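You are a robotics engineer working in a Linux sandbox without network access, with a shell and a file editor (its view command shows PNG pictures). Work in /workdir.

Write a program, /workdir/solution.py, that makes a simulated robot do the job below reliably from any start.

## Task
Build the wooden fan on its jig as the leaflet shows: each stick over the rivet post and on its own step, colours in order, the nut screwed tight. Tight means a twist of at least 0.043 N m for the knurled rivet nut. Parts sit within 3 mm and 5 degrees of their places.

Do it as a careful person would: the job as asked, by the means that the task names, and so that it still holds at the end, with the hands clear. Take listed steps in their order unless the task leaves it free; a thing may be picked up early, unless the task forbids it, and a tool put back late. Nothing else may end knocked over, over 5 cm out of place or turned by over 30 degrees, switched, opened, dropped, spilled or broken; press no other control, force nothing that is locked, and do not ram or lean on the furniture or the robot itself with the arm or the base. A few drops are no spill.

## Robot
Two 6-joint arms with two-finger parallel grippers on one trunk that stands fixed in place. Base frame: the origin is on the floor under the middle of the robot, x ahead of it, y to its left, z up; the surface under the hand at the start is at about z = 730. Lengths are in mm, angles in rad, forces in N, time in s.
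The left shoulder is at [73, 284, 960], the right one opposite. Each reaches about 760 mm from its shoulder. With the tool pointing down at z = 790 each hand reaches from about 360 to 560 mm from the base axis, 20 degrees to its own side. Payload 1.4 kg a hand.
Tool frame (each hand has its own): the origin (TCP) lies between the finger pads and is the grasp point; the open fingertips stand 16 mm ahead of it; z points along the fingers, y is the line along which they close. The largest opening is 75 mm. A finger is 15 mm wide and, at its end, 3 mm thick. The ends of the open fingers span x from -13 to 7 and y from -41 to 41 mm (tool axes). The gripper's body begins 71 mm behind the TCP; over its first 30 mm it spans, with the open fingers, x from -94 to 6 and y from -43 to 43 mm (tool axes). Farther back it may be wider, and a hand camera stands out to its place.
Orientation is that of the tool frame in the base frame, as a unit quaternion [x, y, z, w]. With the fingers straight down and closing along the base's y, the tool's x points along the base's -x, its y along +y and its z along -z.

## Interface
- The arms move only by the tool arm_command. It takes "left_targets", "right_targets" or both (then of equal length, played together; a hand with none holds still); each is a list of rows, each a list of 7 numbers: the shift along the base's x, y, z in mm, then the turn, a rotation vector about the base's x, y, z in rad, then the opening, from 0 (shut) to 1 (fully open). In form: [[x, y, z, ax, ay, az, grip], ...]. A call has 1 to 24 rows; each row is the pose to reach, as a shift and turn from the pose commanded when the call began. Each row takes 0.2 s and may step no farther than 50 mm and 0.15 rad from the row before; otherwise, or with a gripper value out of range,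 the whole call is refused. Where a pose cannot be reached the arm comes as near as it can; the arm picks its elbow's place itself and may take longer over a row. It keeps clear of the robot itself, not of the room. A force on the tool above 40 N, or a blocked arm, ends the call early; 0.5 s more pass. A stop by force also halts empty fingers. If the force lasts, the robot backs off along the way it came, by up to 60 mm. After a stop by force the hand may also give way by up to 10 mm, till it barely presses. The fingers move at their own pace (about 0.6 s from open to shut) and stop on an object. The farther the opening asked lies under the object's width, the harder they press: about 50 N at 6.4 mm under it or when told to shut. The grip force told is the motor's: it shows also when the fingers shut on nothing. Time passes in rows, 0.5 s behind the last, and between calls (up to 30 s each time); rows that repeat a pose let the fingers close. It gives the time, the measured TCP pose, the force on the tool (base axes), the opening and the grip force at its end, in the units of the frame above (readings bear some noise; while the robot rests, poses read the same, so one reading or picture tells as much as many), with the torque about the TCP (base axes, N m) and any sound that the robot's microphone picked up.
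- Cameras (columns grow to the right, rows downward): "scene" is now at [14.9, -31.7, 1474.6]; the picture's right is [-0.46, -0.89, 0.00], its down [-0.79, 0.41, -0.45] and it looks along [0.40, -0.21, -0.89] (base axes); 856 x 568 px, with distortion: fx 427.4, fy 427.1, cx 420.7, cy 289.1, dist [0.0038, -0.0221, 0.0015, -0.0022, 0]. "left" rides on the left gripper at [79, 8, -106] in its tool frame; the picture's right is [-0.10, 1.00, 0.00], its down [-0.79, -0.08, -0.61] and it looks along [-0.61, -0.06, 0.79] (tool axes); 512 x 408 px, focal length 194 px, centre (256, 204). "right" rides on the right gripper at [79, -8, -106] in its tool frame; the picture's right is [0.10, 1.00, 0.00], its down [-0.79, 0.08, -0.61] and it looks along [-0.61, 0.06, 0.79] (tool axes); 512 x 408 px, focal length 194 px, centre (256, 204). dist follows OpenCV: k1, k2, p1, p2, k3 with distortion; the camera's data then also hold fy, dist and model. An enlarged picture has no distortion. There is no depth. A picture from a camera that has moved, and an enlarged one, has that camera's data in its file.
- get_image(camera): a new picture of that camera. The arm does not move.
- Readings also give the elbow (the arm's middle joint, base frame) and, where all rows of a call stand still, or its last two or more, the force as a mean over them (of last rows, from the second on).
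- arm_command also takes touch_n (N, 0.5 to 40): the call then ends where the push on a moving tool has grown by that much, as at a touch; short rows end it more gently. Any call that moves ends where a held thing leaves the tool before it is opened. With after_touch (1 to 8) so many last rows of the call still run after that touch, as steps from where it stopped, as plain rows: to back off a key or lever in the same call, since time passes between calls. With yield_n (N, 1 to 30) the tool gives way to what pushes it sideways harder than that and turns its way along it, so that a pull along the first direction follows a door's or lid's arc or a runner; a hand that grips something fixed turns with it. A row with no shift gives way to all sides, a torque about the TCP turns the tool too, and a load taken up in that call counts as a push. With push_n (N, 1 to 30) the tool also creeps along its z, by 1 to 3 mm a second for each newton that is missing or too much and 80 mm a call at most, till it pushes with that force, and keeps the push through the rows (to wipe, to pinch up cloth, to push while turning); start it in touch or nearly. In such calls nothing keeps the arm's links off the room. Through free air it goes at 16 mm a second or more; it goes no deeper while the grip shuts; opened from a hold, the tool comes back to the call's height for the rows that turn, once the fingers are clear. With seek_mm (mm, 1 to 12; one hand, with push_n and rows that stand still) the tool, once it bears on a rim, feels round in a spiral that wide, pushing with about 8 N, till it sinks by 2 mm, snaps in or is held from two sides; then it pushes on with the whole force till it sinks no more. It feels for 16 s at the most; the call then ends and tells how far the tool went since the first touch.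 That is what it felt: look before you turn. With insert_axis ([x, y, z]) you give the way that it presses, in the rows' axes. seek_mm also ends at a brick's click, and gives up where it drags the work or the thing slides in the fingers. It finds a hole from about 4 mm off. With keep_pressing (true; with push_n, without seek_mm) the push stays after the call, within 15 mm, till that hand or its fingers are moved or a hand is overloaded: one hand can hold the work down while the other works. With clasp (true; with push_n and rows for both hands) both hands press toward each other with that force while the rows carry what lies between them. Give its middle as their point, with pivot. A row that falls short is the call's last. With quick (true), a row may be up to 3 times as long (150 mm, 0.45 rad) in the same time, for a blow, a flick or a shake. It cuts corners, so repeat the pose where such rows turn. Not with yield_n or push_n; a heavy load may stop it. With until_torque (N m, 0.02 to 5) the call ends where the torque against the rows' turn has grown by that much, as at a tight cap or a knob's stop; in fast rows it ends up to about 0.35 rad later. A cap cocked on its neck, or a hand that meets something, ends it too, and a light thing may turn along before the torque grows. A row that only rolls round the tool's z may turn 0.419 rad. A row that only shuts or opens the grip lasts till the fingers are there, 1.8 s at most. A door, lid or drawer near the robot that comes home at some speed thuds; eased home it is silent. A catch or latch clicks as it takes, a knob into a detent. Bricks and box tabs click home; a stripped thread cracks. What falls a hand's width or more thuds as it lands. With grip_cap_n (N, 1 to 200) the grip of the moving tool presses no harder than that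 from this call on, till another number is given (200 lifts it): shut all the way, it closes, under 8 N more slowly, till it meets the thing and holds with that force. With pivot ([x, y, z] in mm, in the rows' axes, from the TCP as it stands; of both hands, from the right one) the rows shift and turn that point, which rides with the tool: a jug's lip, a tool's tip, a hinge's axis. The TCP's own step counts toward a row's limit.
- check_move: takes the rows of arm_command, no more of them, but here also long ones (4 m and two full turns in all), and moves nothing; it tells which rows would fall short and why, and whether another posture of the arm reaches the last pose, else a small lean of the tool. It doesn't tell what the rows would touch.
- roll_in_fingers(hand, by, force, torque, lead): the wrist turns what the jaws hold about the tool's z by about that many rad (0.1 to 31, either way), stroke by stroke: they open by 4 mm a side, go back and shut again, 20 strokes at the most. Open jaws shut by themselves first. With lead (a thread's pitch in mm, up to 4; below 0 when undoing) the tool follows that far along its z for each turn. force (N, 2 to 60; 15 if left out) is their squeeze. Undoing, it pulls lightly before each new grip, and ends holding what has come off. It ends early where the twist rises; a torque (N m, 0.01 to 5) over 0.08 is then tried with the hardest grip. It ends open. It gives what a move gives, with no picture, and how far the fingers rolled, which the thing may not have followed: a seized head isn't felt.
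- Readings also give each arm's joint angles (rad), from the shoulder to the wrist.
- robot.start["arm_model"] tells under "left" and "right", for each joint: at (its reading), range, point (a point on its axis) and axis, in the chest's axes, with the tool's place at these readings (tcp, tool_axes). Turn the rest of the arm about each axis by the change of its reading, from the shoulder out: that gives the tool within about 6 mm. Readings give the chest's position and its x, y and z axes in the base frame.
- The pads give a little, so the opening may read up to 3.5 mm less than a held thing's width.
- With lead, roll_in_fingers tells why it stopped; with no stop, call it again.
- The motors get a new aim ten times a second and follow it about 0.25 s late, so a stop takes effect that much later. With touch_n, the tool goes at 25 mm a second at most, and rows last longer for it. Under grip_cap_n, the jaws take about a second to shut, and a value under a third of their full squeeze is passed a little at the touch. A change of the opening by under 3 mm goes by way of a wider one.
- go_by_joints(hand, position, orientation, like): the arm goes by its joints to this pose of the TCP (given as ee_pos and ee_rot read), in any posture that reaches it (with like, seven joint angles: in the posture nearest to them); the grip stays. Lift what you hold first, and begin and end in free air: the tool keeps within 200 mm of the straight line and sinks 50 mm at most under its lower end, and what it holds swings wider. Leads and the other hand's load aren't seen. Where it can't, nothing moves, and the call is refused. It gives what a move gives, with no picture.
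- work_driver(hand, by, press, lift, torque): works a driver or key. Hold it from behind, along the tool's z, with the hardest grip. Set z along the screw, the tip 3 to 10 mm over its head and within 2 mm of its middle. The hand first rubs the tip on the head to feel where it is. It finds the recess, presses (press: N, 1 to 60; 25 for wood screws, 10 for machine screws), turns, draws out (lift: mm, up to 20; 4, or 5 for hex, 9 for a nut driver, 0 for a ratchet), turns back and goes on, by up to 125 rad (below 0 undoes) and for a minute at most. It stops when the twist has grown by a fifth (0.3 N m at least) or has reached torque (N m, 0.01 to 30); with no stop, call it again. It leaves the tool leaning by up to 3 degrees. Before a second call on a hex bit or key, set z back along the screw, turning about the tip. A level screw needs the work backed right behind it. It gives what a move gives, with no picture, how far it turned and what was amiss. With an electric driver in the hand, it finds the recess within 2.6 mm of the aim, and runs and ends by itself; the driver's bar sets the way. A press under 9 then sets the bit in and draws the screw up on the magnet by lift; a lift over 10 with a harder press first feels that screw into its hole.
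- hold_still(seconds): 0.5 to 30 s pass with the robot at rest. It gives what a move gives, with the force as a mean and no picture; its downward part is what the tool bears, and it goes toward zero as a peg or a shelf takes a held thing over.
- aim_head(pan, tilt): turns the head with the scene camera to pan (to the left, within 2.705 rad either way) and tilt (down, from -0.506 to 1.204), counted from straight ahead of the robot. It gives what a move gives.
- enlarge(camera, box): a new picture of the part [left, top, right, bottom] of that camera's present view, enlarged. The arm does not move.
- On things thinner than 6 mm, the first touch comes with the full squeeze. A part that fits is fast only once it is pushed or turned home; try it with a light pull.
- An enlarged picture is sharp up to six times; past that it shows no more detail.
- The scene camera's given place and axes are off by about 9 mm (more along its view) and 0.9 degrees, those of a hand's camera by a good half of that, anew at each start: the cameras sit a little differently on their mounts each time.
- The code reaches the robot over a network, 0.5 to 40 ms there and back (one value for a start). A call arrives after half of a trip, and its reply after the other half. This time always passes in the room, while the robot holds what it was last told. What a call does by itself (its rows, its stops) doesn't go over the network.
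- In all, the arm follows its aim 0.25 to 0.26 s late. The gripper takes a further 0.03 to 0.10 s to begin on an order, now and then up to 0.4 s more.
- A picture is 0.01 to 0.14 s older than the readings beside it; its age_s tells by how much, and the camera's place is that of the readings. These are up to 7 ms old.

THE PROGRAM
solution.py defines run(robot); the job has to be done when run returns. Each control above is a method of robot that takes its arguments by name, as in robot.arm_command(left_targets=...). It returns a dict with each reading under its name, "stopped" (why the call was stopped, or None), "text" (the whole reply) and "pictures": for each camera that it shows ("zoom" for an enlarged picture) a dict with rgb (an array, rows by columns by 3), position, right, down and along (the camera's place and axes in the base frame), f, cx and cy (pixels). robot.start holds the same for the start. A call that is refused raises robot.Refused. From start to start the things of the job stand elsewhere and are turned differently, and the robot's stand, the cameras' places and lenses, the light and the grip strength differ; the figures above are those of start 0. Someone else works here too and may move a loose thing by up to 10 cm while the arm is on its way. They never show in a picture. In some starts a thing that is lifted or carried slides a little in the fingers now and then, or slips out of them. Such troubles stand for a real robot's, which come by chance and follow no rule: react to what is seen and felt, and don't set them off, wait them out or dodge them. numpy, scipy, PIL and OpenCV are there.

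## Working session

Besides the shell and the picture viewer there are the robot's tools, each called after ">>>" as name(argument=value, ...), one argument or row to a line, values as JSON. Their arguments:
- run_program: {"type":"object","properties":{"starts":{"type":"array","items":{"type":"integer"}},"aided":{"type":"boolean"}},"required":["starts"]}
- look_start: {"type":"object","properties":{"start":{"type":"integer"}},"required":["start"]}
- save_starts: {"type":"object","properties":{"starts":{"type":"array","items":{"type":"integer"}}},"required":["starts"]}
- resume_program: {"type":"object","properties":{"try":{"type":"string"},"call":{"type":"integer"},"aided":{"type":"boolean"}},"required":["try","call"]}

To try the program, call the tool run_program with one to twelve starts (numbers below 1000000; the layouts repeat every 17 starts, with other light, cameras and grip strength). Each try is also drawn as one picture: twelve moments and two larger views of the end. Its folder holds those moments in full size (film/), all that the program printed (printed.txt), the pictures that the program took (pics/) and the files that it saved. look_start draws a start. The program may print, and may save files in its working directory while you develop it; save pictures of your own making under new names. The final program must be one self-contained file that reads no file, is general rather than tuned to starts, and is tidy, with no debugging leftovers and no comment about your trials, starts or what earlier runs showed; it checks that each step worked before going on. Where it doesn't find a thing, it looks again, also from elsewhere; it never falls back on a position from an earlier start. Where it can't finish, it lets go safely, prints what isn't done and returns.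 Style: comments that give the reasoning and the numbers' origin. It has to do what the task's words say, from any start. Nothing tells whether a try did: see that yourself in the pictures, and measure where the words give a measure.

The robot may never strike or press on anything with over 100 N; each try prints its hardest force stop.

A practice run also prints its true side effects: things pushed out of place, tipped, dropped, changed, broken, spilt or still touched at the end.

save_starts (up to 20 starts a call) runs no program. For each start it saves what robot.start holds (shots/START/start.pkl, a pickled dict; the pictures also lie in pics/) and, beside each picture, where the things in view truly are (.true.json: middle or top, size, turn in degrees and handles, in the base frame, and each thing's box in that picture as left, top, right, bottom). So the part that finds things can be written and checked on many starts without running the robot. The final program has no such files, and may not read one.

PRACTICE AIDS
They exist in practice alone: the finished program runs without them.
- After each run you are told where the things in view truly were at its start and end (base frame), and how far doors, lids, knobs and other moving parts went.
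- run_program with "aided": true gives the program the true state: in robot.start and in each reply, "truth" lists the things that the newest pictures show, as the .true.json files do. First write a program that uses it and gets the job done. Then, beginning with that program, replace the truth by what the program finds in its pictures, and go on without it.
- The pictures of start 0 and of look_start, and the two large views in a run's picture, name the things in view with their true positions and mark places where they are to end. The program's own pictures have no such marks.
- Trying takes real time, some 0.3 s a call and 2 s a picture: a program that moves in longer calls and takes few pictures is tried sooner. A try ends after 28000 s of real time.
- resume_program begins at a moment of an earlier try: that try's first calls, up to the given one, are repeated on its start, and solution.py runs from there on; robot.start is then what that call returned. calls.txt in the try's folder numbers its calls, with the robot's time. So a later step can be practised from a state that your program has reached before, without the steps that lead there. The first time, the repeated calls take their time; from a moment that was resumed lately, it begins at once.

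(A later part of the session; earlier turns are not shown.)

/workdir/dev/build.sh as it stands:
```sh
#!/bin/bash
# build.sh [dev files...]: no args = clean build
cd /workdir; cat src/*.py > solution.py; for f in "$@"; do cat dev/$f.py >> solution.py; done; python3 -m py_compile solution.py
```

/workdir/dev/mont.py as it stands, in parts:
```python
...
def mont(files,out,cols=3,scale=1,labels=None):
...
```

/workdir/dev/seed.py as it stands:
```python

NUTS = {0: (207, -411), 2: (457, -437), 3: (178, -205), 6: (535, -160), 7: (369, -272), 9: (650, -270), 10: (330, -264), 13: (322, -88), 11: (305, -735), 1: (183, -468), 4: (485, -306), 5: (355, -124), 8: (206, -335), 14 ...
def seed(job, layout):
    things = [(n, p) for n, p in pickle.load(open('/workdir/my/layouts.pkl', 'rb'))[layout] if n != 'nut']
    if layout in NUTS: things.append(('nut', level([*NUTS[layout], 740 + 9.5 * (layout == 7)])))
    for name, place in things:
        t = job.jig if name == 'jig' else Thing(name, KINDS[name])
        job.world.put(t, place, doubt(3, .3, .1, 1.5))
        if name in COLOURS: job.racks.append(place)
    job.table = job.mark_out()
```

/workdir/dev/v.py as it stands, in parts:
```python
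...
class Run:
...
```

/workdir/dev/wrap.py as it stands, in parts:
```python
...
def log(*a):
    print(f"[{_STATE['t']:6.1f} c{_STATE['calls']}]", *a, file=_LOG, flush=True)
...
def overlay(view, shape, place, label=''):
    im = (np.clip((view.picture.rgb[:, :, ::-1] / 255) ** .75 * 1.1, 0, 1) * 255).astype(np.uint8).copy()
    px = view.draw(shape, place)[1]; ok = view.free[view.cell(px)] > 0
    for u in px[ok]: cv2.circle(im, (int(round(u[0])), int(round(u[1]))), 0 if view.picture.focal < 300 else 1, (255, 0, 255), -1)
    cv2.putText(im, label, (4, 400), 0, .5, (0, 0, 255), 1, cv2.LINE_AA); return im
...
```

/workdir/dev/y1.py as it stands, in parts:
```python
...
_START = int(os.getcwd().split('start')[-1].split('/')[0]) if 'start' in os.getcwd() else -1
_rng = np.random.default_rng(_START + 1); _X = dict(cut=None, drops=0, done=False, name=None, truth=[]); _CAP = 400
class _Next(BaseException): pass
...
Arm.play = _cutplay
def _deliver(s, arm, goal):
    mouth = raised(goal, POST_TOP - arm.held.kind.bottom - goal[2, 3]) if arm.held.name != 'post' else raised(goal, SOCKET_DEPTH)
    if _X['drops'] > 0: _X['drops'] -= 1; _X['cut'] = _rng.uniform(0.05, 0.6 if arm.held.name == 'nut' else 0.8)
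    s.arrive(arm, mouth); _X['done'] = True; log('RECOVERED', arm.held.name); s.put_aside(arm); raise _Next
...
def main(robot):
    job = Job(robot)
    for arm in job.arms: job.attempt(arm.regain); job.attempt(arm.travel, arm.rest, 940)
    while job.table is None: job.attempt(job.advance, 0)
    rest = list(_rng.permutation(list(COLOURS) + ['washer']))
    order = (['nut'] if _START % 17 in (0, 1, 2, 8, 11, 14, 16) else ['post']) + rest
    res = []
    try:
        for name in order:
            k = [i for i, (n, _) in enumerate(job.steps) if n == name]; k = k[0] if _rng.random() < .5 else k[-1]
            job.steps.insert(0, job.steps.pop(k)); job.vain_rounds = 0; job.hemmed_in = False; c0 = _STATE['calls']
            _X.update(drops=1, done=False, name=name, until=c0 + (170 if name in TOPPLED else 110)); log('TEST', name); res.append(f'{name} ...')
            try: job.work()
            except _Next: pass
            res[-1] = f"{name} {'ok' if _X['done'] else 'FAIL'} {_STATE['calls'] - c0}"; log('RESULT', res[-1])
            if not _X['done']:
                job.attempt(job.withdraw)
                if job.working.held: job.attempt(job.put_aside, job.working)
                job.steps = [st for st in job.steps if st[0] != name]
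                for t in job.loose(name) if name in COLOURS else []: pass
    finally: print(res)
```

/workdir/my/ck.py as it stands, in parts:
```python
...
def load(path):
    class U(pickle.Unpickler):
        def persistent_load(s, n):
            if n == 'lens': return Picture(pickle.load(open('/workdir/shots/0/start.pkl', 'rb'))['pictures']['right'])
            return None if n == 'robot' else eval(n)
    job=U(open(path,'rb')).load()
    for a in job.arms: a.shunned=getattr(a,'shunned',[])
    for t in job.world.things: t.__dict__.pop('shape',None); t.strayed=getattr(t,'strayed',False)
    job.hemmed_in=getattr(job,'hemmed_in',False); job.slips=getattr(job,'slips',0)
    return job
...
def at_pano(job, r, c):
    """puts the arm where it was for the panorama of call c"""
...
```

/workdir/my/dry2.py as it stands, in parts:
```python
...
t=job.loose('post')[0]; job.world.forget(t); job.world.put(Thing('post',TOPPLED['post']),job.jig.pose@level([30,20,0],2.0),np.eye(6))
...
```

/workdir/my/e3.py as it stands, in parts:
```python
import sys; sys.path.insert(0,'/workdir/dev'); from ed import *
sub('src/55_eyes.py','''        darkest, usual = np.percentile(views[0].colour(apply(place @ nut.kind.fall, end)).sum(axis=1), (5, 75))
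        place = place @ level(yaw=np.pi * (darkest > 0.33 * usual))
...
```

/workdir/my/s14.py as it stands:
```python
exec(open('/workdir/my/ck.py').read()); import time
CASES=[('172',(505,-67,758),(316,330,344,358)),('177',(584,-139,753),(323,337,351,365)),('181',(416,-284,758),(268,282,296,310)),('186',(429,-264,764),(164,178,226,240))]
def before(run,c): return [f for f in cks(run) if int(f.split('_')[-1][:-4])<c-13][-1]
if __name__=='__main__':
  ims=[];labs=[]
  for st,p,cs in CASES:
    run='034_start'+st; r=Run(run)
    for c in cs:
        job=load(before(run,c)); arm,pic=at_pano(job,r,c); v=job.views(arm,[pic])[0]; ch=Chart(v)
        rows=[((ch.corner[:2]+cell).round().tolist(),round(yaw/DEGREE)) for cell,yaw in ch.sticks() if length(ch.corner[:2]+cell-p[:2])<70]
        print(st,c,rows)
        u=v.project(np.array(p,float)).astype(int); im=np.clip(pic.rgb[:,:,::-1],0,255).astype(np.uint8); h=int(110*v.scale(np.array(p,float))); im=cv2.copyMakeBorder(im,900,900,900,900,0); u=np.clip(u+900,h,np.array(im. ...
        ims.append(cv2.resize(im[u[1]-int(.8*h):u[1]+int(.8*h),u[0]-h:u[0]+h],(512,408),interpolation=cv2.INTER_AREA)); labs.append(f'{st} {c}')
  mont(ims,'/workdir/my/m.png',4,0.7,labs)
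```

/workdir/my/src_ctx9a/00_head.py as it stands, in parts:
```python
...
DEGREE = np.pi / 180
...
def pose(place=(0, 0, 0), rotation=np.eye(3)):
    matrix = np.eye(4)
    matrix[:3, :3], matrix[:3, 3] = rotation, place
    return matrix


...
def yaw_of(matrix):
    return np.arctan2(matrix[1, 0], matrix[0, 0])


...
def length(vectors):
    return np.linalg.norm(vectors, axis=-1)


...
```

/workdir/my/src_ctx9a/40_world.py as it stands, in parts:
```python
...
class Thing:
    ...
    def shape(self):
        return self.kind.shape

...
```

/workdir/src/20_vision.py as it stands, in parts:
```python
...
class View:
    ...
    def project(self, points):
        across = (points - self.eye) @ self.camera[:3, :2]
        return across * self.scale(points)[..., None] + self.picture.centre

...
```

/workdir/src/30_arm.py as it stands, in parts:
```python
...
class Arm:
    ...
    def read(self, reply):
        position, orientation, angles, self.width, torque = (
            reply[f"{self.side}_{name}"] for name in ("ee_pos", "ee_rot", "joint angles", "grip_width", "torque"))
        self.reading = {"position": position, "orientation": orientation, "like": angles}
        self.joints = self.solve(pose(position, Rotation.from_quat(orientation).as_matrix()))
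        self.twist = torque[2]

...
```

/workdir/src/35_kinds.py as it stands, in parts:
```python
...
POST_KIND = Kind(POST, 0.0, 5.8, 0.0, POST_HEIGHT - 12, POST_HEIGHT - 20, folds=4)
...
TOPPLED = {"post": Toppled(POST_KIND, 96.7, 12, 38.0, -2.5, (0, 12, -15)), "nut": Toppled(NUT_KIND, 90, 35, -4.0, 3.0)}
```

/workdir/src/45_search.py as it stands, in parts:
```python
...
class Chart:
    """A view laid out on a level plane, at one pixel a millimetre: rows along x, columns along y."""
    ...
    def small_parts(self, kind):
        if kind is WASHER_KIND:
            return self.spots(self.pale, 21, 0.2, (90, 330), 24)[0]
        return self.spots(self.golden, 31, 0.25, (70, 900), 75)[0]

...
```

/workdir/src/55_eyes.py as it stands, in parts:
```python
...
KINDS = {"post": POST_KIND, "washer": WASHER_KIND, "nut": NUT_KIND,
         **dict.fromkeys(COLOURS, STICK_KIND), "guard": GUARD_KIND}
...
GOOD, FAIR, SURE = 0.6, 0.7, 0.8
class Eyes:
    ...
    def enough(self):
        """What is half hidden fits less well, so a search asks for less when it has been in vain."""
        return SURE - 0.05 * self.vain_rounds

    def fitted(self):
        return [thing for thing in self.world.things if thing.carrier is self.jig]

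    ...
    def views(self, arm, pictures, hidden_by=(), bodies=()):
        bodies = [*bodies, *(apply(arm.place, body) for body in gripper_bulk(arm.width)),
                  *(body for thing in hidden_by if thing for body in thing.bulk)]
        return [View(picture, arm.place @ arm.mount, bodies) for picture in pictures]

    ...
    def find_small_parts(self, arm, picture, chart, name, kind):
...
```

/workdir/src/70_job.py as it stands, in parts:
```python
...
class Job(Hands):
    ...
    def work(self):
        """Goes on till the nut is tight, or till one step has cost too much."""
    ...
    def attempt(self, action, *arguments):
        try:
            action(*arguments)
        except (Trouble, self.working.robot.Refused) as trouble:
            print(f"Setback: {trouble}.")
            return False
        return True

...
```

```bash
cd /workdir; sed -i "s/job.slips=getattr(job,'slips',0)/job.slips=getattr(job,'slips',0); job.vain_rounds=getattr(job,'vain_rounds',0)/" my/ck.py
cat > my/s16.py <<'EOF'
exec(open('/workdir/my/s14.py').read().split("if __name__")[0])
for st,name,p,cs in (('179','post',(507,248,746),(92,106)),('182','post',(402,33,747),(182,196,224)),('171','washer',(335,117,735),())):
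    run='034_start'+st; r=Run(run)
    if not cs: cs=[int(l.split(' c')[1].split(']')[0]) for l in open(r.dir+'/log.txt') if 'SEARCHED' in l and "missing ['washer']" in l][2:8]
    for c in cs:
      for vr in (0,1,2):
        job=load(before(run,c)); job.vain_rounds=vr; arm,pic=at_pano(job,r,c); v=job.views(arm,[pic])[0]; ch=Chart(v); old=list(job.world.things)
        t0=time.time(); job.find_small_parts(arm,pic,ch,name,KINDS[name])
        if name in TOPPLED: job.find_small_parts(arm,pic,ch,name,TOPPLED[name])
        print(st,c,vr,p,[(t.name,t.kind.folds,t.pose[:3,3].round().tolist(),round(yaw_of(t.pose)/DEGREE),round(np.arcsin(t.pose[2,0])/DEGREE)) for t in job.world.things if t not in old],round(time.time()-t0,1),flush=True)
EOF
python3 my/s16.py; cat my/dry2.py | head -40
```

```text
179 92 0 (507, 248, 746) [] 12.8
179 92 1 (507, 248, 746) [] 12.7
179 92 2 (507, 248, 746) [('post', 1, [493.0, -185.0, 733.0], -66, 18), ('post', 1, [536.0, -146.0, 730.0], -58, -10), ('post', 1, [561.0, -77.0, 746.0], -49, -15)] 12.0
179 106 0 (507, 248, 746) [] 8.6
179 106 1 (507, 248, 746) [] 8.8
179 106 2 (507, 248, 746) [] 9.4
182 182 0 (402, 33, 747) [] 9.3
182 182 1 (402, 33, 747) [('post', 1, [405.0, 26.0, 738.0], 28, -3)] 9.2
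182 182 2 (402, 33, 747) [('post', 1, [405.0, 26.0, 738.0], 28, -3)] 9.8
182 196 0 (402, 33, 747) [('post', 1, [401.0, 23.0, 738.0], 27, -3)] 3.2
182 196 1 (402, 33, 747) [('post', 1, [401.0, 23.0, 738.0], 27, -3)] 3.3
182 196 2 (402, 33, 747) [('post', 1, [401.0, 23.0, 738.0], 27, -3)] 3.3
182 224 0 (402, 33, 747) [('post', 1, [403.0, 30.0, 743.0], 29, -1)] 6.8
182 224 1 (402, 33, 747) [('post', 1, [403.0, 30.0, 743.0], 29, -1)] 6.8
182 224 2 (402, 33, 747) [('post', 1, [404.0, 27.0, 746.0], 29, -1), ('post', 1, [501.0, -248.0, 735.0], -55, -7), ('post', 1, [521.0, -221.0, 732.0], -55, -9)] 6.9
171 349 0 (335, 117, 735) [] 0.3
171 349 1 (335, 117, 735) [] 0.3
171 349 2 (335, 117, 735) [] 0.3
171 363 0 (335, 117, 735) [('washer', 24, [336.0, 114.0, 735.0], -3, 0)] 0.2
171 363 1 (335, 117, 735) [('washer', 24, [336.0, 114.0, 735.0], -3, 0)] 0.2
171 363 2 (335, 117, 735) [('washer', 24, [336.0, 114.0, 735.0], -3, 0)] 0.2
171 377 0 (335, 117, 735) [] 0.2
171 377 1 (335, 117, 735) [] 0.2
171 377 2 (335, 117, 735) [('washer', 24, [337.0, 116.0, 735.0], 4, 0)] 0.2
171 391 0 (335, 117, 735) [] 0.5
171 391 1 (335, 117, 735) [] 0.6
171 391 2 (335, 117, 735) [] 0.6
171 405 0 (335, 117, 735) [('washer', 24, [340.0, 120.0, 735.0], -1, 0)] 0.3
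171 405 1 (335, 117, 735) [('washer', 24, [340.0, 120.0, 735.0], -1, 0)] 0.3
171 405 2 (335, 117, 735) [('washer', 24, [340.0, 120.0, 735.0], -1, 0)] 0.3
171 419 0 (335, 117, 735) [] 0.4
171 419 1 (335, 117, 735) [] 0.4
171 419 2 (335, 117, 735) [] 0.4
import sys, os, pickle, types; os.chdir('/tmp'); exec(open('/workdir/solution.py').read()); exec(open('/workdir/dev/seed.py').read())
rng=np.random.default_rng(int(sys.argv[2]) if sys.argv[2:] else 0)
class Fake:
    class Refused(Exception): pass
    def __init__(s):
        s.start=pickle.load(open('/workdir/shots/0/start.pkl','rb')); s.st=dict(s.start); s.job=None
        s.cmd={h:pose(s.start[h+'_ee_pos'],Rotation.from_quat(s.start[h+'_ee_rot']).as_matrix()) for h in('left','right')}
    def reply(s,h):
        p=s.cmd[h]; s.st[h+'_ee_pos']=(p[:3,3]+[0,0,rng.uniform(0,14)]).tolist(); s.st[h+'_ee_rot']=Rotation.from_matrix(p[:3,:3]).as_quat().tolist(); s.st.update(stopped=None,text=''); s.st[h+'_torque']=[0,0,.2]; return dict(s.st)
    def arm_command(s,**k):
        h='left' if 'left_targets' in k else 'right'; rows=np.array(k[h+'_targets']); assert len(rows)<=24
        d=np.diff(np.vstack([np.zeros(7),rows]),axis=0); assert length(d[:,:3]).max()<50
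        s.cmd[h]=stepped(s.cmd[h],rows[-1,:6]); s.st[h+'_grip_width']=max(75*rows[-1,6], s.w); return s.reply(h)
    def go_by_joints(s,hand,**k): return s.reply(hand)
f=Fake(); f.w=0; job=Job(_Robot(f)); lay=int(sys.argv[1]); seed(job,lay)
Arm.photograph=lambda *a,**k: None; Eyes.locate=lambda *a,**k: True; Eyes.views=lambda *a,**k: None
mk=lambda p,q=1: types.SimpleNamespace(evidence=q,pose=p,quality=q,count=50,step=np.zeros(6))
Eyes.measure=lambda s,arm,t,*a,**k: mk(t.place@pose(Z*(9 if t.carrier is arm and rng.random()<.15 else 0)), rng.choice([1,1,.65]))
def best_fit(v,sh,p,*a,**k): return mk(p,rng.choice([1,1,1,.3]))
Hands.holds=lambda *a: True
def _lr(s,n):
    for nm in s.missing(): s.world.put(Thing(nm,KINDS[nm]),level([300,-150,TABLE-KINDS[nm].bottom],-1.57),np.eye(6))
Job.look_round=_lr
t=job.loose('post')[0]; job.world.forget(t); job.world.put(Thing('post',TOPPLED['post']),job.jig.pose@level([30,20,0],2.0),np.eye(6))
Arm.read0=Arm.read
def rd(s,r):
    s.read0(r); s.joints=s.solve(s.forward(s.joints)); 
for a in job.arms: a.regain()
Arm.lead=(lambda L: lambda s,j: 0.3*L(s,j))(Arm.lead)

_J=Job; Job=lambda r: job; _START=lay; _CAP=2000
Hands.holds=lambda s,a,k: a.opening==0 and rng.random()<.8
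def _lr(s,n):
    for nm in s.missing():
        k=TOPPLED.get(nm,KINDS[nm]) if not s.working.__dict__.get('x'+nm) else KINDS[nm]; s.working.__dict__['x'+nm]=1
        s.world.put(Thing(nm,k,True),level([300+rng.uniform(0,100),-150,TABLE-k.bottom],-1.57),np.eye(6))
_J.look_round=_lr
main(job.arms[0].robot)
```

```bash
cd /workdir; python3 - <<'EOF'
import sys; sys.path.insert(0,'/workdir/dev'); from ed import *
sub('src/55_eyes.py','return SURE - 0.05 * self.vain_rounds','return SURE - 0.045 * bool(self.vain_rounds)')
EOF
cat > my/s17.py <<'EOF'
exec(open('/workdir/my/s14.py').read().split("if __name__")[0])
_bf=best_fit; ALL=[]
def best_fit(views, shape, *a, **k):
    f=_bf(views, shape, *a, **k); ALL.append((f,views)); return f
ims=[];labs=[]
for st,name,p,cs in (('179','post',(507,248,746),(92,106)),):
    run='034_start'+st; r=Run(run); print([l.strip()[-100:] for l in open(r.dir+'/log.txt') if 'truth' in l][:3])
    for c in cs:
        job=load(before(run,c)); arm,pic=at_pano(job,r,c); v=job.views(arm,[pic])[0]; ch=Chart(v); ALL.clear()
        cells=[x for x in ch.small_parts(POST_KIND) if length(ch.corner[:2]+x-p[:2])<40]; print([ch.corner[:2]+x for x in cells]); ch.small_parts=lambda k:cells
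        job.find_small_parts(arm,pic,ch,name,TOPPLED[name]); best=sorted(ALL,key=lambda f:-f[0].quality)[:2]
        for f,vs in best or [(None,[v])]:
            im=overlay(vs[0],f.shape,f.pose) if f else np.clip(pic.rgb[:,:,::-1],0,255).astype(np.uint8); u=vs[0].project(np.array(p,float)).astype(int); u=np.clip(u,200,np.array(im.shape[1::-1])-200)
            ims.append(cv2.resize(im[u[1]-160:u[1]+160,u[0]-200:u[0]+200],(512,408))); labs.append(f'{c} {f.quality if f else 0:.2f}')
mont(ims,'/workdir/my/m.png',4,0.7,labs)
EOF
python3 my/s17.py
```

```text
['[   9.1 c8]   truth []', '[  13.7 c22]   truth []', '[  21.6 c38]   truth []']
[array([495.54, 232.08]), array([519.85, 239.5 ]), array([538.61, 244.2 ])]
[array([492.41, 235.54]), array([516.77, 242.86]), array([536.01, 247.26])]
```

View /workdir/my/m.png

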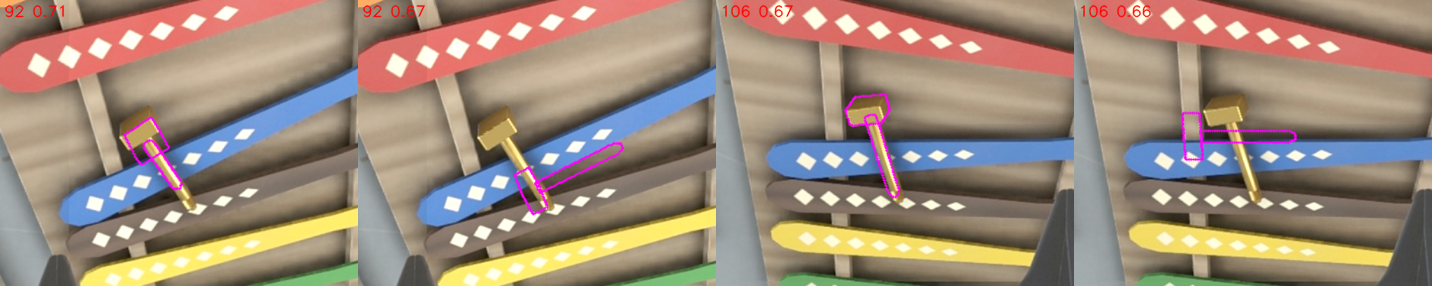

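```bash
cd /workdir; python3 - <<'EOF'
s=open('/workdir/dev/y1.py').read()
s=s.replace("def _deliver(s, arm, goal):\n","_real_deliver = Job.deliver\ndef _deliver(s, arm, goal):\n    if _X.get('real'): return _real_deliver(s, arm, goal)\n")
s=s.replace("_rng.uniform(0.05, 0.6 if arm.held.name == 'nut' else 0.8)","_rng.uniform(0.15, 0.6 if arm.held.name == 'nut' else 0.85)")
s=s.replace("    order = (['nut'] if _START % 17 in (0, 1, 2, 8, 11, 14, 16) else ['post']) + rest\n","""    order = rest; lay = _START % 17
    if lay in (4, 13):
        job.steps = [job.steps[0], job.steps[-1]]; _X['real'] = True; job.work(); print('tight', job.tight, _STATE['calls']); return
    if lay in (0, 7): order = ['post'] + rest
    else:
        steps = job.steps; _X['real'] = True
        while not (job.fitted() and job.checked): job.attempt(job.advance, 1) or job.attempt(job.withdraw)
        _X['real'] = False
""")
s=s.replace("job.steps.insert(0, job.steps.pop(k))","job.steps.insert(len(job.fitted()), job.steps.pop(k))")
s=s.replace("_CAP = 400","_CAP = 430")
open('/workdir/dev/y2.py','w').write(s)
EOF
dev/build.sh wrap y2; sed -i 's/evidence=q,//' my/dry2.py my/dry.py; for l in 3 4 0; do timeout 280 python3 my/dry2.py $l 2>&1 | tail -3 | cut -c1-400 & done; wait
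```

```text
Setback: the nut is not seen on the post.
Setback: the nut is not seen on the post.
tight False 506
Setback: dev drop.
Setback: dev drop.
['post ok 100', 'orange ok 37', 'green ok 35', 'yellow ok 31', 'washer ok 31', 'blue ok 66', 'guard ok 18', 'red ok 19']
Setback: dev drop.
Setback: the red is not where it was.
['orange ok 52', 'green ok 47', 'yellow ok 20', 'washer ok 17', 'blue ok 19', 'guard ok 20', 'red ok 47']
```

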